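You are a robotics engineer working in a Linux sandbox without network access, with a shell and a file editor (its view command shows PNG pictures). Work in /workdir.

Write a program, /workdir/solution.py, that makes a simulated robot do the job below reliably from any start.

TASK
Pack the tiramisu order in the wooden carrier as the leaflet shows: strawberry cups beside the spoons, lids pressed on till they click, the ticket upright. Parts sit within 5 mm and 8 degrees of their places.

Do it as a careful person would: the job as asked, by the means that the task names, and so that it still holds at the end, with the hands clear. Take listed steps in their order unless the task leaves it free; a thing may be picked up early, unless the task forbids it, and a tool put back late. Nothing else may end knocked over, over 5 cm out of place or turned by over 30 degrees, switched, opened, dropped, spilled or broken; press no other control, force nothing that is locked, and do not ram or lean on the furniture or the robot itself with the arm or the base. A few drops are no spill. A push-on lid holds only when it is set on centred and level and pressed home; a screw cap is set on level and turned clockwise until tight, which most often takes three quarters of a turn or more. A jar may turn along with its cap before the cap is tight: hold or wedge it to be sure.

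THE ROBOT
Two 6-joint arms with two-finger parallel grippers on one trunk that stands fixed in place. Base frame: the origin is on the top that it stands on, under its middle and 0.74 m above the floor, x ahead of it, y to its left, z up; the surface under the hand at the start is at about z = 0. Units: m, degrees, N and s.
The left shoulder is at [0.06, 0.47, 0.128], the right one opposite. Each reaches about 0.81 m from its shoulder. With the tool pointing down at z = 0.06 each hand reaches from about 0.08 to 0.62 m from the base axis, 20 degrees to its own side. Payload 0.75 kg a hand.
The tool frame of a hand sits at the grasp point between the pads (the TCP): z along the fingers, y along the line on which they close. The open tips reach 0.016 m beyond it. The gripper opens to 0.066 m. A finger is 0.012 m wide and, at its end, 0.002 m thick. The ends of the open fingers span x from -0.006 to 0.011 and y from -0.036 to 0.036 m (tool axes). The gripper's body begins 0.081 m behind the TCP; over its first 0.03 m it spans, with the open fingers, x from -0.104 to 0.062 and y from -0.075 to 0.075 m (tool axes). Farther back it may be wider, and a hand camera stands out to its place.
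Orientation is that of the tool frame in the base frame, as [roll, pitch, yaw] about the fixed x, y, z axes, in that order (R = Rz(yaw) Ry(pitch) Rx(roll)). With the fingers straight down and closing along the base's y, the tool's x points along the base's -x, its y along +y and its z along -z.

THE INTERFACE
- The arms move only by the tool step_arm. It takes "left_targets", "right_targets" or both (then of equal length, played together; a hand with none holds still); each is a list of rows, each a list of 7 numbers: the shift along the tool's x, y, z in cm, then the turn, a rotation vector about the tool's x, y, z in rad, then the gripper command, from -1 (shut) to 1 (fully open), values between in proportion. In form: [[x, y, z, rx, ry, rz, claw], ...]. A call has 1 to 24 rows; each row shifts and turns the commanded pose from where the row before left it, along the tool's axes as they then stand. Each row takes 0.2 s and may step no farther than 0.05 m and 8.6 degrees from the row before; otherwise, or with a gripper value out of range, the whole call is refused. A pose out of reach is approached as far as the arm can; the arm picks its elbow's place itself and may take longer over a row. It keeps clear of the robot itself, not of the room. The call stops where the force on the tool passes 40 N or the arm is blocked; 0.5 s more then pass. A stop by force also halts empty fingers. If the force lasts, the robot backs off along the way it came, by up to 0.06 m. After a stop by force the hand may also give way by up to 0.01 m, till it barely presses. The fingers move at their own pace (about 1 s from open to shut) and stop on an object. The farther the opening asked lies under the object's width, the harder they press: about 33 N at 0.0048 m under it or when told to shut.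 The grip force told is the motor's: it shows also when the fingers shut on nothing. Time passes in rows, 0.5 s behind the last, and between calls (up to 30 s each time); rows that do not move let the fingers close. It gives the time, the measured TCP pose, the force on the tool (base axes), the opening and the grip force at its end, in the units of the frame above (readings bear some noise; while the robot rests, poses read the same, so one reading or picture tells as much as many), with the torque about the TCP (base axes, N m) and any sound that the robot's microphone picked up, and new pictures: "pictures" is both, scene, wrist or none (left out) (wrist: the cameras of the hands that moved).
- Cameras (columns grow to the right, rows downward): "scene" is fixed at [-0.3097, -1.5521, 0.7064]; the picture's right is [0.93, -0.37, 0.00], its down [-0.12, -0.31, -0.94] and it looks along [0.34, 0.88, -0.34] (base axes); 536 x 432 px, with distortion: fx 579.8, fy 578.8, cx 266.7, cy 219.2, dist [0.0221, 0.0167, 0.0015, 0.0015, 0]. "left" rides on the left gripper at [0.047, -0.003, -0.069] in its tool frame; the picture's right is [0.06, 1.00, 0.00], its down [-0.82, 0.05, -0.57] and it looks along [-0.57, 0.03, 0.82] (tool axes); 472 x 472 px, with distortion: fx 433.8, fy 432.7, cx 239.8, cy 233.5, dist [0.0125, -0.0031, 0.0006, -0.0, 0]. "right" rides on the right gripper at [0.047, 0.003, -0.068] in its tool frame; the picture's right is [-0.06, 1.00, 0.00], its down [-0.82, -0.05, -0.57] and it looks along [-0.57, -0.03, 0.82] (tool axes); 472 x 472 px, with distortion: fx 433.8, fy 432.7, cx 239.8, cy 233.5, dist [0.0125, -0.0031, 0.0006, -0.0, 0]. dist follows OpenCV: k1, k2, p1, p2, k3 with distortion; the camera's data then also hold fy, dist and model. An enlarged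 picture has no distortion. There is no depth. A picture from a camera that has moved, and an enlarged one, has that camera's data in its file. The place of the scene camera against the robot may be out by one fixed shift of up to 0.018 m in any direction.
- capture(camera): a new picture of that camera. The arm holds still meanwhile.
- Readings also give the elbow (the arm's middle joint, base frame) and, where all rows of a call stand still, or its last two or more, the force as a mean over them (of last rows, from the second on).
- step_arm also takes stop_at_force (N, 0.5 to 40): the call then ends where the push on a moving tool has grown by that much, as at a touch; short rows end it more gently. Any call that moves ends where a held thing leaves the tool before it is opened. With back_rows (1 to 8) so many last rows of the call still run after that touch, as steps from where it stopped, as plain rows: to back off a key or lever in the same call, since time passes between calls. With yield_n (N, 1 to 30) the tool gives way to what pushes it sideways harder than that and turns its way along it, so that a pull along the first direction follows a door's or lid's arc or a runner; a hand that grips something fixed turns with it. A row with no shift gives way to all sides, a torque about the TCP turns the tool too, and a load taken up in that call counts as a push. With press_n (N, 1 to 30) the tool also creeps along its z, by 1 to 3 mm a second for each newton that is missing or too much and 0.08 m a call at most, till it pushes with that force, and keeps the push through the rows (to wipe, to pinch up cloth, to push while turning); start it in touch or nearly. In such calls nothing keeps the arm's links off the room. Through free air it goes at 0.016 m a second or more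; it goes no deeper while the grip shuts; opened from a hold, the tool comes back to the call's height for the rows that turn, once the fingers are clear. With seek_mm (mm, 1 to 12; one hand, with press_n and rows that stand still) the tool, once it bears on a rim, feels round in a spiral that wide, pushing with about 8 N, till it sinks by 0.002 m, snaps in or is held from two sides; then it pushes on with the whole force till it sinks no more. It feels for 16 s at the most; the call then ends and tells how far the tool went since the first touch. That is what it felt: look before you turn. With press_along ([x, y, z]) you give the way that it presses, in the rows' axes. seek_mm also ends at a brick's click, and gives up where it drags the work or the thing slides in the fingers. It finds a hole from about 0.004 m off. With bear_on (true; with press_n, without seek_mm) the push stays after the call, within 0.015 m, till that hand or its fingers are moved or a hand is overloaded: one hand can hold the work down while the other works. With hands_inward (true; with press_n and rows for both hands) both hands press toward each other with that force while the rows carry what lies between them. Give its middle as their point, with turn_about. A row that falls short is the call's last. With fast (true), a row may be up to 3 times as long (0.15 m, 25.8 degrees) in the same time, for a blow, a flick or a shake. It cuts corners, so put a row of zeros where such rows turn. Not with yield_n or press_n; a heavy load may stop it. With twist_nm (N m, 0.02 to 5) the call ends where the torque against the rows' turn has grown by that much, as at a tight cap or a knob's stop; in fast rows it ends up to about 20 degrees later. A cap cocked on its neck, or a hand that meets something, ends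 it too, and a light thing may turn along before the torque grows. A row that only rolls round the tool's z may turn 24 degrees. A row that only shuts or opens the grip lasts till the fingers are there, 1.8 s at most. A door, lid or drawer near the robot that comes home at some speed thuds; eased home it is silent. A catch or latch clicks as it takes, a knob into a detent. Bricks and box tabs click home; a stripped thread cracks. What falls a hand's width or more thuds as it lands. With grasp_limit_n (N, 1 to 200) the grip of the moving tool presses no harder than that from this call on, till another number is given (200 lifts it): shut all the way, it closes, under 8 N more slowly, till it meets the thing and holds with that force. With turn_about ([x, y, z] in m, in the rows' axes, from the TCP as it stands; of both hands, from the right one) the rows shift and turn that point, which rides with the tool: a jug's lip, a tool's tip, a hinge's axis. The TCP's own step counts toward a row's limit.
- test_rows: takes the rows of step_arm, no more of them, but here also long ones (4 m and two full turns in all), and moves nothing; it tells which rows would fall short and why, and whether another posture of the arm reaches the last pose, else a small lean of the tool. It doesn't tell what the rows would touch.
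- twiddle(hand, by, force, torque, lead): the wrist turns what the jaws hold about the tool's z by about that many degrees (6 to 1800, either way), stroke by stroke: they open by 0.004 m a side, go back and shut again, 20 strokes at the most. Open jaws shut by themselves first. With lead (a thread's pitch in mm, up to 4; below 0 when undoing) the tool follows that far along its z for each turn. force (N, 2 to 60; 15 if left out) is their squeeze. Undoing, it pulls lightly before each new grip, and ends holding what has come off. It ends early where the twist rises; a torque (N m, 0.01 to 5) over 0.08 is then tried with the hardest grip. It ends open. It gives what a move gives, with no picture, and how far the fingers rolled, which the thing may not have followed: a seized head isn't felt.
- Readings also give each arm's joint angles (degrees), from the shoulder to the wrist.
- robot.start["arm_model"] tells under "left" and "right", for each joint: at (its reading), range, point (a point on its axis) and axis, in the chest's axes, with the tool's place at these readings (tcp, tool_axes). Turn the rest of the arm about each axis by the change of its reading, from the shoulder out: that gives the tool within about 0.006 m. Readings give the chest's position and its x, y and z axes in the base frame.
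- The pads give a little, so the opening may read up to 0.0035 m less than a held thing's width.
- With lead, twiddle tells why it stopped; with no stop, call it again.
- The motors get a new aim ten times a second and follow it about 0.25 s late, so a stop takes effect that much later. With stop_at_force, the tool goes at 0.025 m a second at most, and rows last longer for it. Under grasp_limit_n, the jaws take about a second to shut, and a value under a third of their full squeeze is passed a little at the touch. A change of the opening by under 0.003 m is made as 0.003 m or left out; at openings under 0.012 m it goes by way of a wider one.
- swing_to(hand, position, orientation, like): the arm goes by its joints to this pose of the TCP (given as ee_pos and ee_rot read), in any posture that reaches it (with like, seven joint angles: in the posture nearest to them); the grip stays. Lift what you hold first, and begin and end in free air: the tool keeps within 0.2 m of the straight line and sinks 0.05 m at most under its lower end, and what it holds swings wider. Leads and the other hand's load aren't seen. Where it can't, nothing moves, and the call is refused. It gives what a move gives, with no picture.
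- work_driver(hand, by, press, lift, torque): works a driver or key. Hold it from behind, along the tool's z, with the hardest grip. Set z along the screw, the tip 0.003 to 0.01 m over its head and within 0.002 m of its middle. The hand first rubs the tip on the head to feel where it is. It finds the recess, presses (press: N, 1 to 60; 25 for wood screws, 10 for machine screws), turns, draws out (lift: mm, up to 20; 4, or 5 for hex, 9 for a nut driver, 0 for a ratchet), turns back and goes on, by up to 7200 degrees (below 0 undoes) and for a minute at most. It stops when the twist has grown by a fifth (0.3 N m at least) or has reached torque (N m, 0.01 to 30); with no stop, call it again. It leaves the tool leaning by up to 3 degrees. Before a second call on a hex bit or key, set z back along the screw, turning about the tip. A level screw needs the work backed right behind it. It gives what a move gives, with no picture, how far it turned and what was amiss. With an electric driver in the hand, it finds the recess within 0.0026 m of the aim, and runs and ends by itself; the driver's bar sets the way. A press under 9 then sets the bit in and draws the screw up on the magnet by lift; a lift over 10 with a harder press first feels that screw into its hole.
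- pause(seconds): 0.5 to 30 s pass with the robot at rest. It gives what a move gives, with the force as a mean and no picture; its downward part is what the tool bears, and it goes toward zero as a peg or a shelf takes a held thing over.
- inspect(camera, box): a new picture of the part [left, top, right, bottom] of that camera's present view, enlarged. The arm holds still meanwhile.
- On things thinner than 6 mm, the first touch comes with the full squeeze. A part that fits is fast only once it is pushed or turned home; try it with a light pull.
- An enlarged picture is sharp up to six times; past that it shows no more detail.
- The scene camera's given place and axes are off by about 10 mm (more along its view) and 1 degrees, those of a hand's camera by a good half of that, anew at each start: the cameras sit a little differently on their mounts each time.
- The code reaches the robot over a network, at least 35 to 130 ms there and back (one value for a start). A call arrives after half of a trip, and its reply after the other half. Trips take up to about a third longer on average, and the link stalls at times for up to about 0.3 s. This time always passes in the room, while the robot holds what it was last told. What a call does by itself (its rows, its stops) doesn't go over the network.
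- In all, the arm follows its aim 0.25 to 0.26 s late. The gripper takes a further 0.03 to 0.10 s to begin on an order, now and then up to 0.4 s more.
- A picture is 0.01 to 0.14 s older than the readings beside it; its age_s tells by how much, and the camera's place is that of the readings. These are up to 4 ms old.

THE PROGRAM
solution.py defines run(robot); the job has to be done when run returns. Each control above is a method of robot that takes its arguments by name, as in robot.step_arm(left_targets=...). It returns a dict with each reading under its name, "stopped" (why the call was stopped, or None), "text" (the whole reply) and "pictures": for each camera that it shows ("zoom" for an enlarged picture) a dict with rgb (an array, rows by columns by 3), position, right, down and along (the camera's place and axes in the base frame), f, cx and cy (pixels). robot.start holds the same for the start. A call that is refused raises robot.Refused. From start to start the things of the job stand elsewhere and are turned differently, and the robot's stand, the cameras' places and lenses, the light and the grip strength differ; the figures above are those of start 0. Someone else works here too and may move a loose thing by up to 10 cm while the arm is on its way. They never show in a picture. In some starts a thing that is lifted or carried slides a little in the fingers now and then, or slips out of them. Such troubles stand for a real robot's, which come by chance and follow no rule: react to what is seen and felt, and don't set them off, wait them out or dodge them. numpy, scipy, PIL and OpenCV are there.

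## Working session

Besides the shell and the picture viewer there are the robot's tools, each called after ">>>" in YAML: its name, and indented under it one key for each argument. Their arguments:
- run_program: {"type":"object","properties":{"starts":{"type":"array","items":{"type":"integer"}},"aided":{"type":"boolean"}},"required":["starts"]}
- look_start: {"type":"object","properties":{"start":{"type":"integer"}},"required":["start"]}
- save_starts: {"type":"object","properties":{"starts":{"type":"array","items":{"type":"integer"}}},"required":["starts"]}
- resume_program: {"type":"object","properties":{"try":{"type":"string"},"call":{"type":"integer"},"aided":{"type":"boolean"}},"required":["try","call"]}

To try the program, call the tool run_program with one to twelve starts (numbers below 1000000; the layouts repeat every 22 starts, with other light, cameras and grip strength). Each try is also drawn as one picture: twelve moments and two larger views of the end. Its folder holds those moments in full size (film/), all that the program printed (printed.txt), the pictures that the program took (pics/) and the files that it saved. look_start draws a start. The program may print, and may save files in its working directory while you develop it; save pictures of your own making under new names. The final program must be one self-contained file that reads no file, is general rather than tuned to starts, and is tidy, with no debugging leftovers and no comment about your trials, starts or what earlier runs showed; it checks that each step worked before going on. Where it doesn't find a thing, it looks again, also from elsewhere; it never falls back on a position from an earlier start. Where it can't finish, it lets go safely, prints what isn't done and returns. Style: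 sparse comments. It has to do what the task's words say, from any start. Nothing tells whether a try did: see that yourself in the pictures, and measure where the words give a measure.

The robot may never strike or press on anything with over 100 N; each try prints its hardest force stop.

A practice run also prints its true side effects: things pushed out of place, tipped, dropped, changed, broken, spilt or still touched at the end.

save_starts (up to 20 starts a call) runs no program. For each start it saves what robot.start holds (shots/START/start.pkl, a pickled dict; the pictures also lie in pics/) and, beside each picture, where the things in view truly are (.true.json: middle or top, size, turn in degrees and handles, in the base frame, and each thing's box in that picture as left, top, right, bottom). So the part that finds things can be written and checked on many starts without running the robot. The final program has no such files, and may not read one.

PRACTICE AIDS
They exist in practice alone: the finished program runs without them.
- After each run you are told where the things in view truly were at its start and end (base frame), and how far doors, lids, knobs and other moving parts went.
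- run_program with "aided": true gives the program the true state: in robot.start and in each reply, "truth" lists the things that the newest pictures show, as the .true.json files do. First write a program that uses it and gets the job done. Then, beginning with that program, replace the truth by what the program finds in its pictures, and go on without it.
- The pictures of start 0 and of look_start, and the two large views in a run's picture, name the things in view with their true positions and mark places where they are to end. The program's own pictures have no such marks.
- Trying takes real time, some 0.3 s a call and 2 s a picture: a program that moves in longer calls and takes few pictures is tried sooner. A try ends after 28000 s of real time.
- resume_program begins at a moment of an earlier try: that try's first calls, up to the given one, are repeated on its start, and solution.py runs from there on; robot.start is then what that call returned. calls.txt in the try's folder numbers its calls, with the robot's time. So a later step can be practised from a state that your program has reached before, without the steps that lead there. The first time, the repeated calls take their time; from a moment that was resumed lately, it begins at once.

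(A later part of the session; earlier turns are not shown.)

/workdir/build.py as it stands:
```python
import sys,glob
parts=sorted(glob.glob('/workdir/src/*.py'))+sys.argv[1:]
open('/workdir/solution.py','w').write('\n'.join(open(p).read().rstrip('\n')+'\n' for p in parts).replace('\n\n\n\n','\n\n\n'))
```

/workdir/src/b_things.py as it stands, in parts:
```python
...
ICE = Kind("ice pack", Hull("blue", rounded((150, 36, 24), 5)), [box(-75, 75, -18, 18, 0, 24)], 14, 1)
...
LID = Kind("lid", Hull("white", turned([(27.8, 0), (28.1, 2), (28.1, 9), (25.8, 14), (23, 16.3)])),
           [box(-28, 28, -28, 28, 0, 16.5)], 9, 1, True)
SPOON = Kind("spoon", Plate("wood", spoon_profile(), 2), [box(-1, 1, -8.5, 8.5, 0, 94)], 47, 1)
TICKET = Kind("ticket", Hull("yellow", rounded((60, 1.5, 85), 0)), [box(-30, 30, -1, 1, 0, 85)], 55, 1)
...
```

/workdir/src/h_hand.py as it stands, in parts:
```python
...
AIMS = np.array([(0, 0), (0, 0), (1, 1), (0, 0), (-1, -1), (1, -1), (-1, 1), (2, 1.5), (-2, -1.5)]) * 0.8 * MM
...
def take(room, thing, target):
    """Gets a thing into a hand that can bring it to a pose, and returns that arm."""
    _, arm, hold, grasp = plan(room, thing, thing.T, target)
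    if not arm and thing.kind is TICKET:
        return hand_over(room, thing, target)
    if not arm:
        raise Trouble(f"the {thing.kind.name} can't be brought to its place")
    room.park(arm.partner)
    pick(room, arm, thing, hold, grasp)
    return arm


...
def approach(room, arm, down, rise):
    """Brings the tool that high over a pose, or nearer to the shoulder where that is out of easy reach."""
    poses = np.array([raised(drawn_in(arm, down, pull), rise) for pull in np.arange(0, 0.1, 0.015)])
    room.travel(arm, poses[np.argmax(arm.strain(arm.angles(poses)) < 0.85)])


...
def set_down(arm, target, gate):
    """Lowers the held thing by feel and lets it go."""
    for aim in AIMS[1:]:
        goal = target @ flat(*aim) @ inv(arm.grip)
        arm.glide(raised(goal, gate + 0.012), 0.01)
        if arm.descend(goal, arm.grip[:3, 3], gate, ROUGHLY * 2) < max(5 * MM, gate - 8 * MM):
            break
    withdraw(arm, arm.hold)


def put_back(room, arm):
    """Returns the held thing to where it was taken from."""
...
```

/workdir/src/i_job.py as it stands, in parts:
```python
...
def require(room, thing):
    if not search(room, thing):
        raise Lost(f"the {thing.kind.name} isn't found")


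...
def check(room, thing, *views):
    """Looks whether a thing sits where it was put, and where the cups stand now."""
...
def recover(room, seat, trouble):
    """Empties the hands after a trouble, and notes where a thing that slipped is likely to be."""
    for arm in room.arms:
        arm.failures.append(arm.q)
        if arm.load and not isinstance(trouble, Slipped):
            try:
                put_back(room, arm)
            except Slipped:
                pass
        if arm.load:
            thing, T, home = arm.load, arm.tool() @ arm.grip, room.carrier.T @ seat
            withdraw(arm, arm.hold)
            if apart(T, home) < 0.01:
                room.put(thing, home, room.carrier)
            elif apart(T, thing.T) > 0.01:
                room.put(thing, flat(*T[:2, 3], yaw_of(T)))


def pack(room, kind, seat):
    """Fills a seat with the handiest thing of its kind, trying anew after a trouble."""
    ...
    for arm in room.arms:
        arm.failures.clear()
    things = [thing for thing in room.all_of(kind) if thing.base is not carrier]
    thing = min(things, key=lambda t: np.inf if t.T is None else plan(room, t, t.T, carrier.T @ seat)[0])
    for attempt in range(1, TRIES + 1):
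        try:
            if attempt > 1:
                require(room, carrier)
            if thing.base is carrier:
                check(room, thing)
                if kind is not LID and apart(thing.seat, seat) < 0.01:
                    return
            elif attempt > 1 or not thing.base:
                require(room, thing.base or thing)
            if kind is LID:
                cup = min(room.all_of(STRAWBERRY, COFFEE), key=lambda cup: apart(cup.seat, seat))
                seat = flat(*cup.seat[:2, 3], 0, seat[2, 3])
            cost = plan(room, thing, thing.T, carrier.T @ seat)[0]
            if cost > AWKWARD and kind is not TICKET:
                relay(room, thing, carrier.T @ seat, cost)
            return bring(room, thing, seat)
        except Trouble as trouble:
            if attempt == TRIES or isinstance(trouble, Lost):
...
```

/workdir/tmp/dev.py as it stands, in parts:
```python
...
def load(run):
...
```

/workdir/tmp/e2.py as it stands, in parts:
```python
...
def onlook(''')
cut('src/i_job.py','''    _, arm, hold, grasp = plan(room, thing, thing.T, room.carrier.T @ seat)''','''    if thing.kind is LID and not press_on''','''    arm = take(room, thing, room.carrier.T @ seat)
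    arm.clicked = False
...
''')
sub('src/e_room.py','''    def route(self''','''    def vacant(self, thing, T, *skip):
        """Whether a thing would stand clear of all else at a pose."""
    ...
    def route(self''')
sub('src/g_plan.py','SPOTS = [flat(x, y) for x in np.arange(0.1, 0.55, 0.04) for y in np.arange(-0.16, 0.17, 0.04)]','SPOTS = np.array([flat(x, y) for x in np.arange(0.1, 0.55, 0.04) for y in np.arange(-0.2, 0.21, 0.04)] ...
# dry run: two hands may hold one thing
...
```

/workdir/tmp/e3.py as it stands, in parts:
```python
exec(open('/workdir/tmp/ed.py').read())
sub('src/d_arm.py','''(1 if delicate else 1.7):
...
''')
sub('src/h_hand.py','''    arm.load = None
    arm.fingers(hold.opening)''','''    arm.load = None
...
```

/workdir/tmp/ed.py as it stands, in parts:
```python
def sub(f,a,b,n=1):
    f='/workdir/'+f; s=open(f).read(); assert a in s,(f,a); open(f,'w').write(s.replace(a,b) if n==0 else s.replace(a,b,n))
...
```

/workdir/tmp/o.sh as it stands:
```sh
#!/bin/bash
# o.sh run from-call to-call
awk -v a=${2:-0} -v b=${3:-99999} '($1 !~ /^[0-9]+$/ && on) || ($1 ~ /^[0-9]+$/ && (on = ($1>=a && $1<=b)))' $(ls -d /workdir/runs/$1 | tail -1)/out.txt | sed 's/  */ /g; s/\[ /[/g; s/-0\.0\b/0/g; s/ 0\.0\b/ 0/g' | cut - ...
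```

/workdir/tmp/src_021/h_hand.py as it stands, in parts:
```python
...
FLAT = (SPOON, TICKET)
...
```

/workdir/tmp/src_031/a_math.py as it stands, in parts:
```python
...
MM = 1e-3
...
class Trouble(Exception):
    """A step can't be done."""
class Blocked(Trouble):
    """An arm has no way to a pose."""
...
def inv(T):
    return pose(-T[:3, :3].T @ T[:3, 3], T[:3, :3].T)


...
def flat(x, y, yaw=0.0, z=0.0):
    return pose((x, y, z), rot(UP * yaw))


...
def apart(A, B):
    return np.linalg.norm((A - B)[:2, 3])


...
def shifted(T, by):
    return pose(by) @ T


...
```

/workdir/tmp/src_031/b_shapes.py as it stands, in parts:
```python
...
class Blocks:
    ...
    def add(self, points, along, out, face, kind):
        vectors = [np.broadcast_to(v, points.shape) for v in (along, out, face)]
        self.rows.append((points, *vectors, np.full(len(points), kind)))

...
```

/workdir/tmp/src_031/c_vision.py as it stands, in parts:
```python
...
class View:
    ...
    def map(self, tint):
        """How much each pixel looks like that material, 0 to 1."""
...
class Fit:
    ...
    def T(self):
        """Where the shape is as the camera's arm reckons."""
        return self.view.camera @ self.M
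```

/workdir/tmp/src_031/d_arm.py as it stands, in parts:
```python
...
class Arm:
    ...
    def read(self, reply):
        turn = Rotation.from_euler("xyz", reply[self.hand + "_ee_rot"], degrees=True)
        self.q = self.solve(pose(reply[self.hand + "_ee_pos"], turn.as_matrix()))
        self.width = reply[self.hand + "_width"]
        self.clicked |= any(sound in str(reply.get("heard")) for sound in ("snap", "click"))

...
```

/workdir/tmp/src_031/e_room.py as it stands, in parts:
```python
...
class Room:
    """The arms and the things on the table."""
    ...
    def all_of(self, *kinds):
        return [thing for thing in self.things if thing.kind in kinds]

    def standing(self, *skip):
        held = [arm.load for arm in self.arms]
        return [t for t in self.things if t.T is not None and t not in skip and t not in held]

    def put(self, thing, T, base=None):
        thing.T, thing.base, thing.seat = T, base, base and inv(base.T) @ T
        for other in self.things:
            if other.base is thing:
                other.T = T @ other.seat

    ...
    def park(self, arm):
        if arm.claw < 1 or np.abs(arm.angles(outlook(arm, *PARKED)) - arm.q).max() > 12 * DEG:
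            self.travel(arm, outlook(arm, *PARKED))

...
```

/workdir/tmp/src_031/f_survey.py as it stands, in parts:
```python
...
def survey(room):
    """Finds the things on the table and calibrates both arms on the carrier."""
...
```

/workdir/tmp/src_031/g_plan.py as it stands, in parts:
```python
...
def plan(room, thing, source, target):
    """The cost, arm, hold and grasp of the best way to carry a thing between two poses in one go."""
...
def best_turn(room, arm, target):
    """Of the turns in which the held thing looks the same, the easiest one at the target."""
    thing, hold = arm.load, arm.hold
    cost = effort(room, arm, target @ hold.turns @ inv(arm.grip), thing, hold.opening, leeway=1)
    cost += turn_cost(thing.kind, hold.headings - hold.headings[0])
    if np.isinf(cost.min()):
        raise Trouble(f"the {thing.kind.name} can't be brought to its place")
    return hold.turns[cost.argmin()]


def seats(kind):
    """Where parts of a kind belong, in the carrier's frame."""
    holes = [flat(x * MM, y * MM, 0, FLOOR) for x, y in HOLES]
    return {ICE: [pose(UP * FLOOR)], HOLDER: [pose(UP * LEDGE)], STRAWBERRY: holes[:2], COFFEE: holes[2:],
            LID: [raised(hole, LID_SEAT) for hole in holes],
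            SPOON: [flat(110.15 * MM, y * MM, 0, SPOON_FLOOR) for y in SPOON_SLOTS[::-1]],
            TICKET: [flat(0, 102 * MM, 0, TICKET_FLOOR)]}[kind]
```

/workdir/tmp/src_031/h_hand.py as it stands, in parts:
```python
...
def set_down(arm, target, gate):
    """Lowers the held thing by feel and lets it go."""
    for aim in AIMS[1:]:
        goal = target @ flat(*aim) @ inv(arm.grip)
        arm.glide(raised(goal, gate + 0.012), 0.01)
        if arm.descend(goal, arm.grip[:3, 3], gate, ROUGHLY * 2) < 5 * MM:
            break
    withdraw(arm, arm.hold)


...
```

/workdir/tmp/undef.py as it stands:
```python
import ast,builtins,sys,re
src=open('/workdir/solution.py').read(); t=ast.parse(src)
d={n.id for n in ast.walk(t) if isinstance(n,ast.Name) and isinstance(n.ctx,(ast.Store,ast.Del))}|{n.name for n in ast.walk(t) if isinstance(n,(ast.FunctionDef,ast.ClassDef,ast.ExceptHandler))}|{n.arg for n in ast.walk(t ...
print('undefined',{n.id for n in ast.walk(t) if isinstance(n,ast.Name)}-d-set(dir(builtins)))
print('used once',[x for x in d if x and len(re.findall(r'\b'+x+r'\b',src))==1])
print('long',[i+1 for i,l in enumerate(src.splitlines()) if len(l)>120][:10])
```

```bash
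cd /workdir && python3 - <<'E'
exec(open('tmp/ed.py').read())
sub('src/h_hand.py','''    for aim in AIMS[1:]:
''','''    for aim in [*AIMS[1:], *2 * AIMS[-5:]]:
''')
sub('src/h_hand.py','''ROUGHLY * 2) < max(5 * MM, gate - 8 * MM):''','''ROUGHLY * 2) < 5 * MM:''')
sub('src/e_room.py','''    def standing(self, *skip):
        held = [arm.load for arm in self.arms]
        return [t for t in self.things if t.T is not None and t not in skip and t not in held]
''','''    def carrying(self, thing):
        return next((arm for arm in self.arms if arm.load is thing), None)

    def standing(self, *skip):
        return [t for t in self.things if t.T is not None and t not in skip and not self.carrying(t)]
''')
sub('src/h_hand.py','''    _, arm, hold, grasp = plan(room, thing, thing.T, target)
    if not arm and thing.kind is TICKET:''','''    if room.carrying(thing):
        room.park(room.carrying(thing).partner)
        return room.carrying(thing)
    _, arm, hold, grasp = plan(room, thing, thing.T, target)
    if not arm and thing.kind is TICKET:''')
sub('src/g_plan.py','''    if np.isinf(cost.min()):
        raise Trouble(''','''    if np.isinf(cost.min()):
        raise Blocked(''')
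sub('src/i_job.py','''    """Empties the hands after a trouble, and notes where a thing that slipped is likely to be."""
    for arm in room.arms:
        arm.failures.append(arm.q)
''','''    """Empties the hands after a trouble, and notes where a thing that slipped is likely to be.

    The rack's slots are hard to hit, so a flat thing stays in the hand unless its grip is what hinders.
    """
    for arm in room.arms:
        arm.failures.append(arm.q)
        if arm.load and arm.load.kind in FLAT and not isinstance(trouble, (Slipped, Blocked)):
            continue
''')
sub('src/i_job.py','''            if thing.base is carrier:
                check(room, thing)
                if kind is not LID and apart(thing.seat, seat) < 0.01:
                    return
            elif attempt > 1 or not thing.base:
                require(room, thing.base or thing)
''','''            if thing.base is not carrier and (attempt > 1 or not thing.base):
                require(room, thing.base or thing)
            if thing.base is carrier and not room.carrying(thing):
                check(room, thing)
                if kind is not LID and apart(thing.seat, seat) < 0.01:
                    return
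''')
E
grep -h -B3 -A3 "left the tool\|slipped" runs/0[23]*/out.txt | grep -v "fit#" | cut -c1-170 | head -40; cat tmp/moved.py; python3 tmp/moved.py '0[23]*' 2>&1 | tail -30
```

```text
 364   522 lower right 
 373   533 !! step_arm stopped in row 2 (right hand): the held thing left the tool; the commanded pose is now the measured one {}
 373   533    descend gate 7: 21.8/1.5 19.0/0.9 18.6/0.4 18.3/0.1 12.0/0.5 11.5/0.4 11.0/0.5 8.2/0.6 7.5/0.9 -7.1/3.1 [ 0.8 -0.9  0.1] [-2.7 -6.2 -1.8]
 373   533   lower -> True
 375   536 press_on right lid
--
 978  1332    descend gate 22: 31.3/2.0 28.8/1.3 25.9/1.8 26.8/1.4 22.7/1.0 19.3/0.7 16.1/0.6 13.1/0.6 8.7/1.6 4.5/1.7 -0.6/2.0 [-0.3 -0.0 -0.4]
 979  1334    shut 0.5 F 28.1
 980  1336 pick TROUBLE the ticket slipped out of the fingers
 980  1336 recover   
 982  1340 search  carrier
--
  61   114    descend gate 14: 24.8/0.5 17.6/0.4 15.3/0.8 12.0/0.6 9.5/1.3 7.3/0.7 5.1/1.5 0.9/1.2 -1.2/0.7 [ 0.0 -0.1 -0.0]
  62   115    shut 35.6 F 19.3
  63   118 !! step_arm stopped in row 6 (left hand): the held thing left the tool; the commanded pose is now the measured one {}
  63   118 pick TROUBLE the ice pack slipped out of the fingers
  63   118 recover   
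  65   122 search  carrier
--
  63   114    descend gate 14: 24.7/0.6 18.7/0.5 15.5/0.8 13.7/0.6 11.3/0.2 9.2/0.6 7.1/1.0 3.2/0.5 0.5/0.5 [ 0.1  0.0 -0.1]
  64   116    shut 35.4 F 19.3
  65   118 !! step_arm stopped in row 7 (left hand): the held thing left the tool; the commanded pose is now the measured one {}
  65   118 pick TROUBLE the ice pack slipped out of the fingers
  65   118 recover   
  67   122 search  carrier
--
 761   990    descend gate 21: 33.2/0.9 25.7/1.4 24.4/1.1 20.2/0.6 18.9/0.3 16.0/0.7 13.2/1.0 9.4/0.7 4.3/0.4 -1.1/0.5 [ 0.0 -0.3  0.3]
 762   992    shut 16.2 F 16.2
 763   994 !! step_arm stopped in row 6 (left hand): the held thing left the tool; the commanded pose is now the measured one {}
 763   994 pick TROUBLE the spoon slipped out of the fingers
 763   994 recover   
 766   998 search  carrier
import pickle,glob,sys,numpy as np,os
N={'carrier':1,'ice':1,'holder':1,'coffee':2,'straw':2,'lid':4,'spoon':4,'ticket':1}
Z={'carrier':.02,'ice':.012,'holder':.029,'coffee':.03,'straw':.03,'lid':.008,'spoon':.053,'ticket':.049}
for d in sorted(glob.glob('/workdir/runs/'+sys.argv[1])):
    if not os.path.exists(d+'/log.pkl'): continue
    L=pickle.load(open(d+'/log.pkl','rb')); C={k:[] for k in N}; car=None; any_=False
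    for i,(n,k,r) in enumerate(L):
        tr=r.get('truth')
        if not tr: continue
        any_=True; tr=tr['things'] if isinstance(tr,dict) else tr
        for t in tr:
            key=[k for k in N if k in t['name']]
            if not key: continue
            key=key[0]; c=np.array(t['centre'])
            if key=='carrier': car=c
            elif abs(c[2]-Z[key])>.0012 or (car is not None and np.hypot(*(c-car)[:2])<.125): continue
            if all(np.hypot(*(c-o)[:2])>.008 for _,o in C[key]): C[key].append((i,c))
    if any_: print(os.path.basename(d),len(L),{k:[(i,*(c[:2]*1e3).round().astype(int).tolist()) for i,c in v] for k,v in C.items() if len(v)>N[k]} or '',end='; ')
020_start1 720 ; 020_start2 546 {'carrier': [(0, 347, 70), (187, 338, 70), (190, 330, 72), (385, 319, 72), (388, 309, 74), (389, 291, 75), (393, 278, 72), (437, 254, 77), (444, 224, 71), (453, 225, 79), (516, 216, 76), (518, 206, 74)], 'lid': [(0, 196, -367), (0, 327, -422), (0, 468, -123), (0, 381, -300), (373, 473, 44), (499, 386, 130)]}; 020_start5 689 {'holder': [(0, 285, 364), (41, 348, 370)]}; 020_start7 482 {'carrier': [(0, 316, 90), (83, 324, 89)]}; 021_start1 728 ; 021_start2 583 ; 021_start7 900 {'coffee': [(0, 263, -105), (0, 377, -75), (296, 373, -131)]}; 021_start8 580 ; 023_start10 557 ; 023_start13 800 ; 023_start16 785 ; 023_start17 1064 {'straw': [(0, 242, -302), (0, 338, -334), (180, 345, -397)]}; 023_start18 841 ; 023_start24 758 {'coffee': [(0, 295, -92), (0, 387, -120), (26, 304, -147)]}; 024_start10 754 ; 024_start11 1009 ; 024_start12 832 {'straw': [(0, 236, -111), (0, 273, -267), (190, 205, -70)]}; 024_start14 757 ; 024_start15 754 ; 024_start19 982 {'holder': [(0, 259, 366), (41, 316, 351)]}; 024_start20 725 ; 024_start9 755 ; 027_start21 759 ; 027_start22 851 ; 027_start25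 752 ; 027_start33 788 ; 027_start34 781 ; 027_start39 882 ; 027_start40 784 ; 027_start41 222 ; 028_start23 755 ; 028_start26 732 ; 028_start27 752 ; 028_start28 803 ; 028_start29 825 ; 028_start30 801 {'holder': [(0, 254, 306), (37, 313, 294)]}; 028_start35 757 ; 028_start38 817 ; 028_start41 815 ; 028_start44 754 ; 029_start1 190 {'coffee': [(0, 140, -35), (0, 331, -115), (184, 176, -3)], 'lid': [(0, 240, -374), (0, 367, -368), (0, 447, -129), (0, 422, -229), (150, 137, -162)]}; 029_start4 191 {'coffee': [(0, 281, -172), (0, 380, -139), (185, 175, -81)], 'lid': [(0, 183, -365), (0, 385, -353), (0, 468, -106), (0, 478, -218), (153, 455, 1)]}; 030_start45 762 ; 030_start46 812 ; 030_start47 813 ; 030_start48 769 ; 030_start49 742 ; 030_start50 820 ; 030_start51 797 ; 030_start52 801 ; 030_start53 790 ; 030_start54 788 ; 030_start55 800 ; 030_start56 802 {'ice': [(0, 393, 576), (51, 444, 530), (52, 454, 521), (53, 467, 509)]}; 031_start56 484 {'carrier': [(0, 308, 69), (26, 268, 113), (28, 247, 136)]}; 031_start57 783 {'holder': [(0, 257, 345), (92, 220, 305)]}; 031_start58 787 {'coffee': [(0, 201, -55), (0, 388, -126), (26, 332, -105)]}; 031_start59 1074 ; 031_start60 796 ; 031_start61 894 {'lid': [(0, 155, -271), (0, 209, -432), (0, 449, -216), (0, 434, -369), (314, 468, -445)]}; 031_start62 751 ; 031_start63 854 {'carrier': [(0, 335, 94), (37, 279, 115), (39, 245, 128)]}; 031_start64 869 {'straw': [(0, 145, -294), (0, 190, -201), (34, 143, -178)]}; 031_start65 819 ; 032_start12 537 ; 032_start15 382 ; 032_start20 399 ; 032_start3 550 ; 
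```

```bash
cd /workdir && cat > tmp/t_keep.py <<'E'
_take=take; _done=set()
def take(room,thing,target):
    arm=_take(room,thing,target)
    if thing not in _done:
        _done.add(thing); a=len(_done)*2.1; room.put(room.carrier,shifted(room.carrier.T,[.06*np.cos(a),.06*np.sin(a),0])@flat(0,0,.15*(-1)**len(_done)))
    return arm
def run(robot):
    room=Room(robot); survey(room)
    for kind,seat in (ICE,seats(ICE)[0]),(SPOON,seats(SPOON)[0]),(SPOON,seats(SPOON)[1]),(TICKET,seats(TICKET)[0]): pack(room,kind,seat)
    for arm in room.arms: room.park(arm)
E
python3 build.py tmp/t_keep.py tmp/logger.py && python3 tmp/undef.py
```

```text
undefined set()
used once ['__getattr__']
long [1932, 1936, 1948, 1952, 1966, 1970, 1971, 1973, 1982, 1992]
```

>>> run_program:
  starts: [3,12]
  aided: true

```text
start 3: the program ran to its end; ended at 509 s after 359 calls; force stops 0; side effects: none; picture: runs/033_start3/film.png
truly, at the start (base frame, m): wooden dessert carrier middle [0.297, -0.032, 0.02], turned -88.0 degrees; ice pack middle [0.266, 0.441, 0.012], turned 152.0 degrees; card pot holder middle [0.215, 0.226, 0.029], turned 64.0 degrees; coffee tiramisu cup middle [0.072, -0.297, 0.03], turned 131.0 degrees; strawberry tiramisu cup middle [0.204, -0.402, 0.03], turned 117.0 degrees; coffee tiramisu cup middle [0.122, -0.089, 0.03], turned -38.0 degrees; strawberry tiramisu cup middle [0.197, -0.259, 0.03], turned -157.0 degrees; wooden dessert spoon middle [0.403, 0.365, 0.053], turned -90.0 degrees; wooden dessert spoon middle [0.403, 0.325, 0.053], turned -90.0 degrees; wooden dessert spoon middle [0.397, 0.285, 0.053], turned -90.0 degrees; wooden dessert spoon middle [0.403, 0.245, 0.053], turned -90.0 degrees; order ticket middle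 [0.402, 0.165, 0.049], turned -90.0 degrees; domed lid middle [0.413, -0.431, 0.008], turned -118.0 degrees; domed lid middle [0.373, -0.224, 0.008], turned -60.0 degrees; domed lid middle [0.361, -0.344, 0.008], turned -78.0 degrees; leaflet middle [0.536, -0.1, 0.133], turned -90.0 degrees
truly, at the end (base frame, m): wooden dessert carrier middle [0.297, -0.032, 0.02], turned -87.0 degrees; ice pack middle [0.288, -0.023, 0.017], turned -87.0 degrees; card pot holder middle [0.215, 0.226, 0.029], turned 64.0 degrees; coffee tiramisu cup middle [0.072, -0.297, 0.03], turned 131.0 degrees; strawberry tiramisu cup middle [0.204, -0.402, 0.03], turned 117.0 degrees; coffee tiramisu cup middle [0.122, -0.089, 0.03], turned -38.0 degrees; strawberry tiramisu cup middle [0.197, -0.259, 0.03], turned -157.0 degrees; wooden dessert spoon middle [0.403, 0.365, 0.053], turned -90.0 degrees; wooden dessert spoon middle [0.356, -0.132, 0.055], turned -87.0 degrees; wooden dessert spoon middle [0.397, 0.285, 0.053], turned -90.0 degrees; wooden dessert spoon middle [0.312, -0.134, 0.055], turned -87.0 degrees; order ticket middle [0.39, -0.019, 0.063], turned -87.0 degrees; domed lid middle [0.218, -0.501, 0.008], turned 44.0 degrees; domed lid middle [0.413, -0.431, 0.008], turned -118.0 degrees; domed lid middle [0.373, -0.224, 0.008], turned -60.0 degrees; domed lid middle [0.361, -0.344, 0.008], turned -78.0 degrees

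start 12: the program ran to its end; ended at 395 s after 289 calls; force stops 0; side effects: none; picture: runs/033_start12/film.png
truly, at the start (base frame, m): wooden dessert carrier middle [0.308, 0.069, 0.02], turned -98.0 degrees; ice pack middle [0.393, 0.576, 0.012], turned 10.0 degrees; card pot holder middle [0.291, 0.362, 0.029], turned -95.0 degrees; coffee tiramisu cup middle [0.11, -0.005, 0.03], turned 3.0 degrees; strawberry tiramisu cup middle [0.236, -0.111, 0.03], turned -73.0 degrees; coffee tiramisu cup middle [0.476, -0.049, 0.03], turned -150.0 degrees; strawberry tiramisu cup middle [0.273, -0.267, 0.03], turned 6.0 degrees; wooden dessert spoon middle [0.503, 0.465, 0.053], turned -90.0 degrees; wooden dessert spoon middle [0.503, 0.425, 0.053], turned -90.0 degrees; wooden dessert spoon middle [0.497, 0.385, 0.053], turned -90.0 degrees; wooden dessert spoon middle [0.503, 0.345, 0.053], turned -90.0 degrees; order ticket middle [0.502, 0.265, 0.049], turned -90.0 degrees; domed lid middle [0.198, -0.424, 0.008], turned -161.0 degrees; domed lid middle [0.407, -0.374, 0.008], turned -81.0 degrees; domed lid middle [0.435, -0.183, 0.008], turned -82.0 degrees; domed lid middle [0.499, -0.292, 0.008], turned -82.0 degrees
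truly, at the end (base frame, m): wooden dessert carrier middle [0.308, 0.069, 0.02], turned -98.0 degrees; ice pack middle [0.302, 0.078, 0.017], turned -98.0 degrees; card pot holder middle [0.291, 0.362, 0.029], turned -95.0 degrees; coffee tiramisu cup middle [0.11, -0.005, 0.03], turned 3.0 degrees; strawberry tiramisu cup middle [0.236, -0.111, 0.03], turned -73.0 degrees; coffee tiramisu cup middle [0.476, -0.049, 0.03], turned -150.0 degrees; strawberry tiramisu cup middle [0.273, -0.267, 0.03], turned 6.0 degrees; wooden dessert spoon middle [0.433, 0.468, 0.001], turned 97.0 degrees; wooden dessert spoon middle [0.503, 0.425, 0.053], turned -90.0 degrees; wooden dessert spoon middle [0.497, 0.385, 0.053], turned -90.0 degrees; wooden dessert spoon middle [0.503, 0.345, 0.053], turned -90.0 degrees; order ticket middle [0.502, 0.265, 0.049], turned -90.0 degrees; domed lid middle [0.198, -0.424, 0.008], turned -161.0 degrees; domed lid middle [0.407, -0.374, 0.008], turned -81.0 degrees; domed lid middle [0.435, -0.183, 0.008], turned -82.0 degrees; domed lid middle [0.499, -0.292, 0.008], turned -82.0 degrees
, arm, thing, hold, grasp)
    ~~~~^^^^^^^^^^^^^^^^^^^^^^^^^^^^^^^
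  File "solution.py", line 1999, in g
    try: r=f(*a,**k)
           ~^^^^^^^^
  File "solution.py", line 1555, in pick
    raise Trouble(f"the {thing.kind.name} isn't where it was")
<run_path>.Trouble: the spoon isn't where it was
```

```bash
cd /workdir && for s in 3 12; do echo "=== $s"; W=120 bash tmp/o.sh 033_start$s 0 99999 | awk '/ pack /{on=1} on' | grep -v "shut\|fit#\|descend" | awk '{$2=""; printf "%s;", $0}'; echo; done
```

```text
=== 3
49  pack ice pack;49  search ice pack;51  search -> True;51  pick left ice pack tilt 0 w36;68  track TROUBLE the carrier isn't where it was;68  place TROUBLE the carrier isn't where it was;68  recover;68  put_back left;80  search carrier;84  search -> True;84  search ice pack;86  search -> True;86  pick left ice pack tilt 0 w36;119  lower -> True;122  check ice pack;126  pack spoon;127  pick left spoon tilt 40 w17;147  track TROUBLE the carrier isn't where it was;147  place TROUBLE the carrier isn't where it was;147  recover;147  search carrier;150  search -> True;150  search rack;153  search -> True;175  lower -> True;179  check spoon;179  pack spoon;180  pick left spoon tilt 40 w17;216  lower -> False;227  lower -> False;250  lower -> True;254  check spoon;262  pack ticket;263  pick left ticket tilt 24 w1;283  track TROUBLE the carrier isn't where it was;283  place TROUBLE the carrier isn't where it was;283  recover;283  search carrier;290  search -> True;290  search rack;292  search -> True;319  lower -> False;336  lower -> False;352  lower -> True;356  check ticket;359  end, real 595 s;
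=== 12
48  pack ice pack;48  search ice pack;50  search -> True;50  pick left ice pack tilt 0 w36;82  lower -> True;85  check ice pack;89  pack spoon;89  pick left spoon tilt 24 w2;108  place TROUBLE the spoon can't be brought to its place;108  recover;108  put_back left;264  search carrier;267  search -> True;267  search rack;269  search -> True;269  pick left spoon tilt 32 w2;271  pick TROUBLE the spoon isn't where it was;271  recover;271  search carrier;273  search -> True;273  search rack;275  search -> True;275  pick left spoon tilt 32 w2;277  pick TROUBLE the spoon isn't where it was;277  recover;277  search carrier;279  search -> True;279  search rack;281  search -> True;281  pick left spoon tilt 32 w2;283  pick TROUBLE the spoon isn't where it was;283  recover;283  search carrier;285  search -> True;285  search rack;287  search -> True;287  pick left spoon tilt 32 w2;289  pick TROUBLE the spoon isn't where it was;289  pack TROUBLE the spoon isn't where it was;Traceback  recent call last):;File  line 2018, in run;try: ;~~~~^^^ ;File  line 1936, in run;for  in (ICE,seats(ICE)[0]),(SPOON,seats(SPOON)[0]),(SPOON,seats(SPOON)[1]),(TICKET,seats(TICKET)[0]): pack(ro;~~~~^^^^^^^^^^^^^^^^ ;File  line 1999, in g;try: ;~^^^^^^^^ ;File  line 1890, in pack;return  thing, seat);File  line 1816, in bring;arm  take(room, thing, room.carrier.T @ seat);File  line 1930, in take;arm=_take(room,thing,target) ;File  line 1602, in take;pick(room,  thing, hold, grasp);~~~~^^^^^^^^^^^^^^^^^^^^^^^^^^^^^^^ ;File  line 1999, in g;try: ;~^^^^^^^^ ;File  line 1555, in pick;raise  {thing.kind.name} isn't where it was");<run_path>.Trouble:  spoon isn't where it was; ;289  end, real 433 s;
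```

```bash
cd /workdir && export OMP_NUM_THREADS=1; W=150 bash tmp/o.sh 033_start12 89 264 | grep -v carrie | cut -c1-150 | head -24; python3 - <<'E'
import pickle,numpy as np
np.set_printoptions(suppress=True,precision=1,linewidth=200)
L=pickle.load(open('runs/033_start12/log.pkl','rb'))
last=None
for i,(n,k,r) in enumerate(L):
    if 89<=i<=135:
        tr=r.get('truth'); tr=tr['things'] if isinstance(tr,dict) else tr
        s=[t for t in tr or [] if 'spoon' in t['name'] and abs(t['centre'][1]-.465)<.02]
        print(i,n[:4],[(np.array(t['centre'])*1e3,t['tilt']) for t in s],np.array(r.get('left_ee_pos',0))*1e3,np.array(r.get('left_ee_rot',0)))
print([t for t in tr if 'spoon' in t['name']][0])
E
```

```text
 89 155 fit#218 l ice pa OK 1.00/1.00 96 [1.3 0.2 0.1 0 0 -0.1] tru [7.6 0.6 0.2] y-0 t0
 89 155 pack spoon 
 89 155 pick left spoon tilt 24 w2
 92 163 fit#219 l spoon OK 0.83/0.83 71 [-1.9 1.4 0.2 -2.8 -0.1 0.2] tru [10.4 0.9 0.1] y-0 t3
 105 180 descend gate 21: 36.7/0.2 28.9/0.4 25.9/0.4 23.7/0.5 20.2/0.3 18.0/0.7 15.2/0.6 12.8/0.5 9.2/1.0 2.8/0.6 -0.6/0.6 [0.1 -0.4 -0.2]
 106 182 shut 1.2 F 17.2
 108 184 place TROUBLE the spoon can't be brought to its place
 108 184 recover 
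 108 184 put_back left
 122 199 descend gate 24: 38.0/0.7 30.5/0.3 27.8/1.2 27.4/1.3 28.7/0.8 28.2/1.5 28.0/0.6 25.8/0.4 24.5/0.2 24.5/1.7!3 24.2/3.7!4 24.3/3.7!6 [0.1 0.8 0
 130 207 descend gate 24: 31.7/1.2!-4 31.5/0.3!-4 31.3/0.8 31.1/1.1 29.0/0.3 26.8/0.5 24.3/0.3 24.1/1.1 [0 0.3 0]
 138 215 descend gate 24: 32.8/1.1!-3 31.8/0.8 30.0/0.7 29.5/0.4 27.3/0.6 23.9/0.7 23.8/0.7 23.8/1.8!4 [0 0.3 0]
 152 229 descend gate 24: 34.9/1.0!-3 35.0/1.9 31.7/1.3 29.2/1.1 28.3/1.1 27.9/1.1 28.2/1.2 27.9/1.1 27.7/0.5 26.8/0.7 24.8/0.8 23.8/0.6!3 23.6/2.2!4 
 162 240 descend gate 24: 30.5/1.0!-3 30.5/0.7 30.4/0.8 30.3/0.8 28.5/1.1 27.6/0.3 25.6/1.3 25.0/1.3 24.0/1.4 23.5/0.2 [0.0 0.1 -0.1]
 174 252 descend gate 24: 33.4/0.9!-3 32.3/0.7 31.1/1.2 29.1/0.8 27.8/0.7 26.1/1.0 27.7/0.8 26.9/0.1 24.4/0.5 23.2/0.6 23.2/1.3!3 23.2/2.6!5 [0.0 0.7 
 183 262 descend gate 24: 32.6/1.1!-3 30.0/1.6!-4 33.3/1.8 30.4/0.6 28.0/0.8 26.8/0.7 23.7/1.4 22.9/1.4 22.1/3.1 [-0.1 0.6 -0.1]
 193 272 descend gate 24: 30.5/0.9!-4 30.8/0.6!-3 29.4/1.1 29.3/0.3 28.8/1.0 28.4/0.8 27.4/0.5 24.3/0.7 22.3/1.3 22.1/0.7 [-0.1 0 -0.2]
 207 287 descend gate 24: 34.4/1.4!-3 34.3/0.7 28.0/0.8 26.4/0.6 26.5/1.3 26.6/1.5 26.9/1.0 27.1/0.5 26.6/1.2 25.3/2.8 24.2/2.0 22.0/1.1 22.0/1.1!3 21
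 217 297 descend gate 24: 32.3/1.8!-3 32.0/1.9 29.3/0.7 29.3/0.7 26.5/1.2 25.7/0.7 24.3/1.3 22.6/0.3 21.6/0.9 21.5/2.3!4 [0.1 0.7 -0.1]
 232 312 descend gate 24: 35.5/0.7!-3 31.8/1.1 29.1/1.1 27.7/0.8 26.9/1.7 26.0/1.3 26.4/1.0 26.8/0.7 26.1/1.7 25.6/0.3 23.8/1.1 22.2/0.4 21.0/0.3 20.2
 248 329 descend gate 24: 32.1/0.7!-3 30.1/0.4 28.3/1.1 26.6/1.2 26.5/0.7 27.0/0.5 25.8/1.8 25.6/1.2 26.4/1.7 26.2/0.6 25.7/0.6 23.4/0.4 22.1/0.5 20.2
 261 342 descend gate 24: 34.7/1.4!-4 35.2/0.5 29.2/1.0 27.9/0.4 26.4/1.0 25.5/0.2 21.6/2.2 19.3/1.4 17.7/0.1 15.9/1.2 10.5/0.6 4.1/0.6 0.1/0.3 [0.0 -
89 capt [(array([503., 465.,  53.]), 3)] 0.0 0
90 step [(array([503., 465.,  53.]), 3)] [488.5 430.9 147.7] [ 177.8  -12.1 -112.7]
91 step [(array([503., 465.,  53.]), 3)] [490.2 445.3 144.9] [ 177.7  -12.6 -106.4]
92 capt [(array([503., 465.,  53.]), 3)] 0.0 0
93 step [(array([503., 465.,  53.]), 3)] [504.1 464.5 131.3] [ 179.7   18.8 -179.7]
94 step [(array([503., 465.,  53.]), 3)] [503.6 464.6 131.4] [179.8  18.8 179.9]
95 step [(array([503., 465.,  53.]), 3)] [505.7 466.3 131.7] [179.9  19.4 179.4]
96 step [(array([503., 465.,  53.]), 3)] [505.5 465.8 123.9] [ 180.    18.9 -180. ]
97 step [(array([503., 465.,  53.]), 3)] [505.8 465.8 121. ] [ 180.    18.9 -180. ]
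98 step [(array([503., 465.,  53.]), 3)] [505.8 465.7 118.7] [179.9  19.  179.5]
99 step [(array([503., 465.,  53.]), 3)] [505.5 465.9 115.3] [179.9  18.7 179.5]
100 step [(array([503., 465.,  53.]), 3)] [505.9 466.9 113.1] [179.5  18.6 179.9]
101 step [(array([503., 465.,  53.]), 3)] [505.5 465.6 110.3] [179.7  18.7 179.5]
102 step [(array([503., 465.,  53.]), 3)] [505.3 466.5 107.9] [179.5  18.7 180. ]
103 step [(array([503., 465.,  53.]), 3)] [505.2 465.3 104.3] [179.7  19.  179.5]
104 step [(array([503., 465.,  53.]), 3)] [505.1 465.9  98. ] [179.8  18.5 180. ]
105 step [(array([503., 465.,  53.]), 3)] [505.5 465.6  94.6] [179.8  18.5 180. ]
106 step [(array([503., 466.,  53.]), 4)] [505.9 466.1  93.5] [179.7  18.7 179.6]
107 step [(array([501., 467.,  88.]), 3)] [504.6 466.3 128.5] [179.9  18.1 179.6]
108 capt [(array([501., 467.,  88.]), 3)] 0.0 0
109 step [(array([502., 469., 103.]), 1)] [503.3 467.7 143.2] [179.2  21.5 179.9]
110 capt [(array([502., 469., 103.]), 1)] 0.0 0
111 step [(array([502., 467.,  90.]), 1)] [502.7 466.2 130.9] [179.5  21.7 179.4]
112 step [(array([501., 467.,  83.]), 1)] [502.1 466.1 123.4] [179.7  21.5 179.5]
113 step [(array([501., 468.,  80.]), 1)] [502.2 467.3 120.7] [179.7  21.6 179.5]
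114 step [(array([501., 468.,  80.]), 1)] [502.2 467.3 120.4] [179.7  21.3 179.5]
115 step [(array([502., 467.,  81.]), 1)] [503.2 466.4 121.6] [179.8  21.5 179.6]
116 step [(array([503., 466.,  81.]), 1)] [503.2 465.3 121.1] [179.8  21.7 179.6]
117 step [(array([502., 466.,  80.]), 1)] [502.8 465.8 120.9] [179.6  21.6 179.5]
118 step [(array([502., 467.,  78.]), 1)] [502.8 466.  118.7] [179.5  21.5 179.5]
119 step [(array([501., 467.,  77.]), 1)] [502.5 465.9 117.5] [179.5  21.3 179.5]
120 step [(array([502., 467.,  77.]), 2)] [503.8 466.  117.4] [179.7  21.7 179.7]
121 step [(array([503., 467.,  77.]), 2)] [505.  466.3 117.1] [179.7  22.2 179.7]
122 step [(array([503., 467.,  77.]), 2)] [504.9 466.1 117.1] [179.8  22.3 179.6]
123 step [(array([501., 466.,  85.]), 3)] [502.8 465.5 124.7] [179.5  21.  179.6]
124 step [(array([501., 466.,  85.]), 3)] [503.3 465.4 124.4] [179.5  21.4 179.6]
125 step [(array([501., 465.,  84.]), 2)] [503.5 464.7 124.2] [179.8  21.4 179.7]
126 step [(array([502., 465.,  84.]), 2)] [503.8 464.7 124. ] [179.8  21.6 179.7]
127 step [(array([501., 466.,  82.]), 2)] [503.  465.2 121.9] [179.8  21.5 179.6]
128 step [(array([501., 466.,  79.]), 2)] [503.5 465.6 119.7] [179.6  21.5 179.5]
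129 step [(array([501., 466.,  77.]), 2)] [503.1 465.5 117.3] [179.6  21.5 179.5]
130 step [(array([502., 466.,  77.]), 3)] [503.7 465.7 117. ] [179.6  21.8 179.6]
131 step [(array([500., 468.,  86.]), 3)] [502.9 466.9 125.7] [179.5  21.4 179.5]
132 step [(array([500., 467.,  85.]), 3)] [502.9 466.5 124.7] [179.7  21.6 179.5]
133 step [(array([499., 467.,  83.]), 3)] [501.7 466.5 122.9] [179.8  21.5 179.6]
134 step [(array([500., 466.,  82.]), 3)] [502.2 465.9 122.4] [179.8  21.7 179.6]
135 step [(array([500., 466.,  80.]), 3)] [502.5 465.9 120.2] [179.6  21.8 179.6]
{'name': 'wooden dessert spoon', 'centre': [0.5, 0.466, 0.08], 'size': [0.002, 0.017, 0.094], 'yaw': -89.0, 'tilt': 3, 'foot_top_z': [0.033, 0.128]}
```

```bash
cd /workdir && python3 - <<'E'
exec(open('tmp/ed.py').read())
sub('src/h_hand.py','''    """Lowers the held thing by feel and lets it go."""
    for aim in [*AIMS[1:], *2 * AIMS[-5:]]:
        goal = target @ flat(*aim) @ inv(arm.grip)
''','''    """Lowers the held thing by feel, trying to either side of a slot, and lets it go."""
    across = np.eye(2)[np.argmin(arm.load.kind.solids[0][1, :2])]
    for offset in np.array([0, 2, -2, 4, -4, 1, -1, 3, -3]) * 0.85 * MM:
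        goal = target @ flat(*across * offset) @ inv(arm.grip)
''')
E
cat > tmp/t_back.py <<'E'
def run(robot):
    room=Room(robot); survey(room)
    for thing,seat in list(zip(room.all_of(SPOON),seats(SPOON)))[:3]+[(room.all_of(TICKET)[0],seats(TICKET)[0])]:
        try:
            arm=take(room,thing,room.carrier.T@seat); T=room.carrier.T@seat; T=T@best_turn(room,arm,T)
            approach(room,arm,T@inv(arm.grip),0.07); put_back(room,arm)
        except Trouble as e: print('TROUBLE',e); recover(room,seat,e)
    for arm in room.arms: room.park(arm)
E
python3 build.py tmp/t_back.py tmp/logger.py
```

```text
(no output)
```

>>> run_program:
  starts: [3,12]
  aided: true

```text
start 3: the program ran to its end; ended at 325 s after 213 calls; force stops 0; side effects: none; picture: runs/034_start3/film.png
truly, at the start (base frame, m): wooden dessert carrier middle [0.297, -0.032, 0.02], turned -88.0 degrees; ice pack middle [0.266, 0.441, 0.012], turned 152.0 degrees; card pot holder middle [0.215, 0.226, 0.029], turned 64.0 degrees; coffee tiramisu cup middle [0.072, -0.297, 0.03], turned 131.0 degrees; strawberry tiramisu cup middle [0.204, -0.402, 0.03], turned 117.0 degrees; coffee tiramisu cup middle [0.122, -0.089, 0.03], turned -38.0 degrees; strawberry tiramisu cup middle [0.197, -0.259, 0.03], turned -157.0 degrees; wooden dessert spoon middle [0.403, 0.365, 0.053], turned -90.0 degrees; wooden dessert spoon middle [0.403, 0.325, 0.053], turned -90.0 degrees; wooden dessert spoon middle [0.397, 0.285, 0.053], turned -90.0 degrees; wooden dessert spoon middle [0.403, 0.245, 0.053], turned -90.0 degrees; order ticket middle [0.402, 0.165, 0.049], turned -90.0 degrees; domed lid middle [0.413, -0.431, 0.008], turned -118.0 degrees; domed lid middle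 [0.373, -0.224, 0.008], turned -60.0 degrees; domed lid middle [0.361, -0.344, 0.008], turned -78.0 degrees; leaflet middle [0.536, -0.1, 0.133], turned -90.0 degrees
truly, at the end (base frame, m): wooden dessert carrier middle [0.297, -0.032, 0.02], turned -88.0 degrees; ice pack middle [0.266, 0.441, 0.012], turned 152.0 degrees; card pot holder middle [0.215, 0.226, 0.029], turned 64.0 degrees; coffee tiramisu cup middle [0.072, -0.297, 0.03], turned 131.0 degrees; strawberry tiramisu cup middle [0.204, -0.402, 0.03], turned 117.0 degrees; coffee tiramisu cup middle [0.122, -0.089, 0.03], turned -38.0 degrees; strawberry tiramisu cup middle [0.197, -0.259, 0.03], turned -157.0 degrees; wooden dessert spoon middle [0.403, 0.365, 0.053], turned -90.0 degrees; wooden dessert spoon middle [0.403, 0.325, 0.053], turned -90.0 degrees; wooden dessert spoon middle [0.398, 0.284, 0.053], turned -89.0 degrees; wooden dessert spoon middle [0.396, 0.247, 0.053], turned 90.0 degrees; order ticket middle [0.399, 0.165, 0.049], turned -90.0 degrees; domed lid middle [0.218, -0.501, 0.008], turned 44.0 degrees; domed lid middle [0.413, -0.431, 0.008], turned -118.0 degrees; domed lid middle [0.373, -0.224, 0.008], turned -60.0 degrees; domed lid middle [0.361, -0.344, 0.008], turned -78.0 degrees

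start 12: the program ran to its end; ended at 387 s after 275 calls; force stops 0; side effects: none; picture: runs/034_start12/film.png
truly, at the start (base frame, m): wooden dessert carrier middle [0.308, 0.069, 0.02], turned -98.0 degrees; ice pack middle [0.393, 0.576, 0.012], turned 10.0 degrees; card pot holder middle [0.291, 0.362, 0.029], turned -95.0 degrees; coffee tiramisu cup middle [0.11, -0.005, 0.03], turned 3.0 degrees; strawberry tiramisu cup middle [0.236, -0.111, 0.03], turned -73.0 degrees; coffee tiramisu cup middle [0.476, -0.049, 0.03], turned -150.0 degrees; strawberry tiramisu cup middle [0.273, -0.267, 0.03], turned 6.0 degrees; wooden dessert spoon middle [0.503, 0.465, 0.053], turned -90.0 degrees; wooden dessert spoon middle [0.503, 0.425, 0.053], turned -90.0 degrees; wooden dessert spoon middle [0.497, 0.385, 0.053], turned -90.0 degrees; wooden dessert spoon middle [0.503, 0.345, 0.053], turned -90.0 degrees; order ticket middle [0.502, 0.265, 0.049], turned -90.0 degrees; domed lid middle [0.198, -0.424, 0.008], turned -161.0 degrees; domed lid middle [0.407, -0.374, 0.008], turned -81.0 degrees; domed lid middle [0.435, -0.183, 0.008], turned -82.0 degrees; domed lid middle [0.499, -0.292, 0.008], turned -82.0 degrees
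truly, at the end (base frame, m): wooden dessert carrier middle [0.308, 0.069, 0.02], turned -98.0 degrees; ice pack middle [0.393, 0.576, 0.012], turned 10.0 degrees; card pot holder middle [0.291, 0.362, 0.029], turned -95.0 degrees; coffee tiramisu cup middle [0.11, -0.005, 0.03], turned 3.0 degrees; strawberry tiramisu cup middle [0.236, -0.111, 0.03], turned -73.0 degrees; coffee tiramisu cup middle [0.476, -0.049, 0.03], turned -150.0 degrees; strawberry tiramisu cup middle [0.273, -0.267, 0.03], turned 6.0 degrees; wooden dessert spoon middle [0.503, 0.465, 0.053], turned -90.0 degrees; wooden dessert spoon middle [0.503, 0.425, 0.053], turned -90.0 degrees; wooden dessert spoon middle [0.498, 0.385, 0.053], turned -89.0 degrees; wooden dessert spoon middle [0.568, 0.337, 0.001], turned -79.0 degrees; order ticket middle [0.501, 0.265, 0.049], turned -90.0 degrees; domed lid middle [0.198, -0.424, 0.008], turned -161.0 degrees; domed lid middle [0.407, -0.374, 0.008], turned -81.0 degrees; domed lid middle [0.435, -0.183, 0.008], turned -82.0 degrees; domed lid middle [0.499, -0.292, 0.008], turned -82.0 degrees
```

```bash
cd /workdir && for s in 3 12; do echo "=== $s"; awk '/ pick /{printf "\n%s %s %s:", $5,$7,$8} /descend gate 24/{l=$0; sub(/ \[.*/,"",l); n=split(l,a," "); printf " %s", a[n]}' runs/034_start$s/out.txt; echo; done
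```

```text
=== 3

spoon 40 w17: 14.6/0.9!7 -1.1/0.9
spoon 32 w17: 0.2/0.8
spoon 32 w17: 0.4/1.6
ticket 24 w1: 0.7/0.8
=== 12

spoon 24 w2: 24.8/2.1!6 24.6/2.1!5 24.2/3.2!3 23.7/3.6!5 23.4/0.2!3 24.8/1.2!3 25.0/3.1!5 24.5/2.8!5 23.7/3.0!3
spoon 16 w2: -0.3/0.5
spoon 8 w2: 4.1/3.8!5
ticket 8 w1: 0.5/0.9
```

```bash
cd /workdir && cat > tmp/bk.py <<'E'
import pickle,numpy as np,sys,re
np.set_printoptions(suppress=True,precision=1,linewidth=200)
d='runs/'+sys.argv[1]; L=pickle.load(open(d+'/log.pkl','rb')); y=float(sys.argv[2]); a,b=map(int,sys.argv[3:5])
ends=[int(l.split()[0]) for l in open(d+'/out.txt') if 'descend' in l or 'shut' in l or 'put_back' in l]
for i,(n,k,r) in enumerate(L):
    if a<=i<=b and (i in ends or i+3 in ends):
        tr=r.get('truth'); tr=tr['things'] if isinstance(tr,dict) else tr
        s=[t for t in tr or [] if 'spoon' in t['name'] and abs(t['centre'][1]-y)<.02]
        print(i,i in ends,[(np.array(t['centre'])*1e3,t['tilt'],t['yaw']) for t in s],np.array(r.get('left_ee_pos',0))*1e3,np.array(r.get('left_ee_rot',0)))
E
grep -m3 "fit#.*spoon" runs/034_start12/out.txt; python3 tmp/bk.py 034_start12 .345 45 170
```

```text
  50   107    fit#201 l spoon OK 0.99/0.99 85 [-0.6  0.8  0.5 -3.7 -0.1 -0.3] tru [ 9.8 -0.5  0.4] y-1 t3
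 163   233    fit#202 l spoon OK 0.91/0.91 77 [-0.1 -0.7 -0.3  1.5 -0.5 -0.1] tru [10.2 -0.7 -0.3] y-0 t3
 199   283    fit#203 l spoon OK 0.88/0.88 67 [-1.8  1.1  0.0 -3.2 -0.1  0.0] tru [10.1  0.7 -0.0] y-0 t3
60 False [(array([503., 345.,  53.]), 3, -90.0)] [506.9 348.5 107.8] [179.   17.9 179.3]
61 False [(array([503., 345.,  53.]), 3, -90.0)] [506.5 348.1 103.1] [179.1  18.  179.3]
63 True [(array([503., 345.,  53.]), 3, -90.0)] [507.  348.4  95.4] [179.   18.  179.3]
64 True [(array([503., 345.,  53.]), 4, -90.0)] [507.4 348.4  93.6] [178.8  18.1 179.1]
67 True [] [352.5 -29.1 169.2] [177.7  22.2 171.2]
76 False [(array([503., 345.,  77.]), 1, -90.0)] [504.7 348.3 117.6] [178.6  22.  179.1]
79 True [(array([502., 346.,  77.]), 1, -90.0)] [504.1 348.9 117.5] [178.8  22.4 179.2]
86 False [(array([500., 343.,  77.]), 1, -90.0)] [502.5 346.4 117.6] [178.7  22.  179.1]
89 True [(array([502., 343.,  77.]), 1, -90.0)] [504.1 347.  117.3] [178.7  22.4 179. ]
99 False [(array([500., 347.,  79.]), 2, -90.0)] [502.6 350.3 119.1] [178.6  21.8 179. ]
102 True [(array([501., 347.,  77.]), 3, -90.0)] [504.8 349.8 116.9] [179.2  22.5 179.1]
108 False [(array([499., 342.,  77.]), 4, -90.0)] [503.1 344.9 116.8] [179.   21.7 178.9]
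111 True [(array([500., 342.,  77.]), 5, -90.0)] [505.2 345.2 116.4] [178.6  22.7 179. ]
118 False [(array([497., 349.,  81.]), 6, -90.0)] [502.8 351.4 120.2] [178.8  21.9 179. ]
121 True [(array([497., 349.,  77.]), 6, -90.0)] [502.7 352.3 116.2] [178.8  21.9 179. ]
127 False [(array([497., 345.,  79.]), 6, -90.0)] [502.6 347.9 121.1] [178.6  21.7 179. ]
130 True [(array([498., 345.,  76.]), 6, -90.0)] [503.4 347.9 117.5] [178.9  22.2 179.3]
136 False [(array([497., 347.,  77.]), 7, -90.0)] [503.2 349.6 118.2] [178.6  22.  179.1]
139 True [(array([498., 346.,  77.]), 8, -90.0)] [504.8 349.3 117.7] [179.   22.5 179.1]
146 False [(array([496., 343.,  77.]), 9, -90.0)] [502.8 346.6 118.5] [179.   21.9 179.2]
149 True [(array([497., 343.,  76.]), 10, -90.0)] [504.5 346.  117.2] [178.7  22.6 179.2]
154 False [(array([495., 348.,  78.]), 11, -90.0)] [503.2 351.2 119.4] [178.6  21.8 179.1]
157 True [(array([496., 348.,  76.]), 13, -90.0)] [504.5 350.3 116.4] [179.   22.5 179. ]
```

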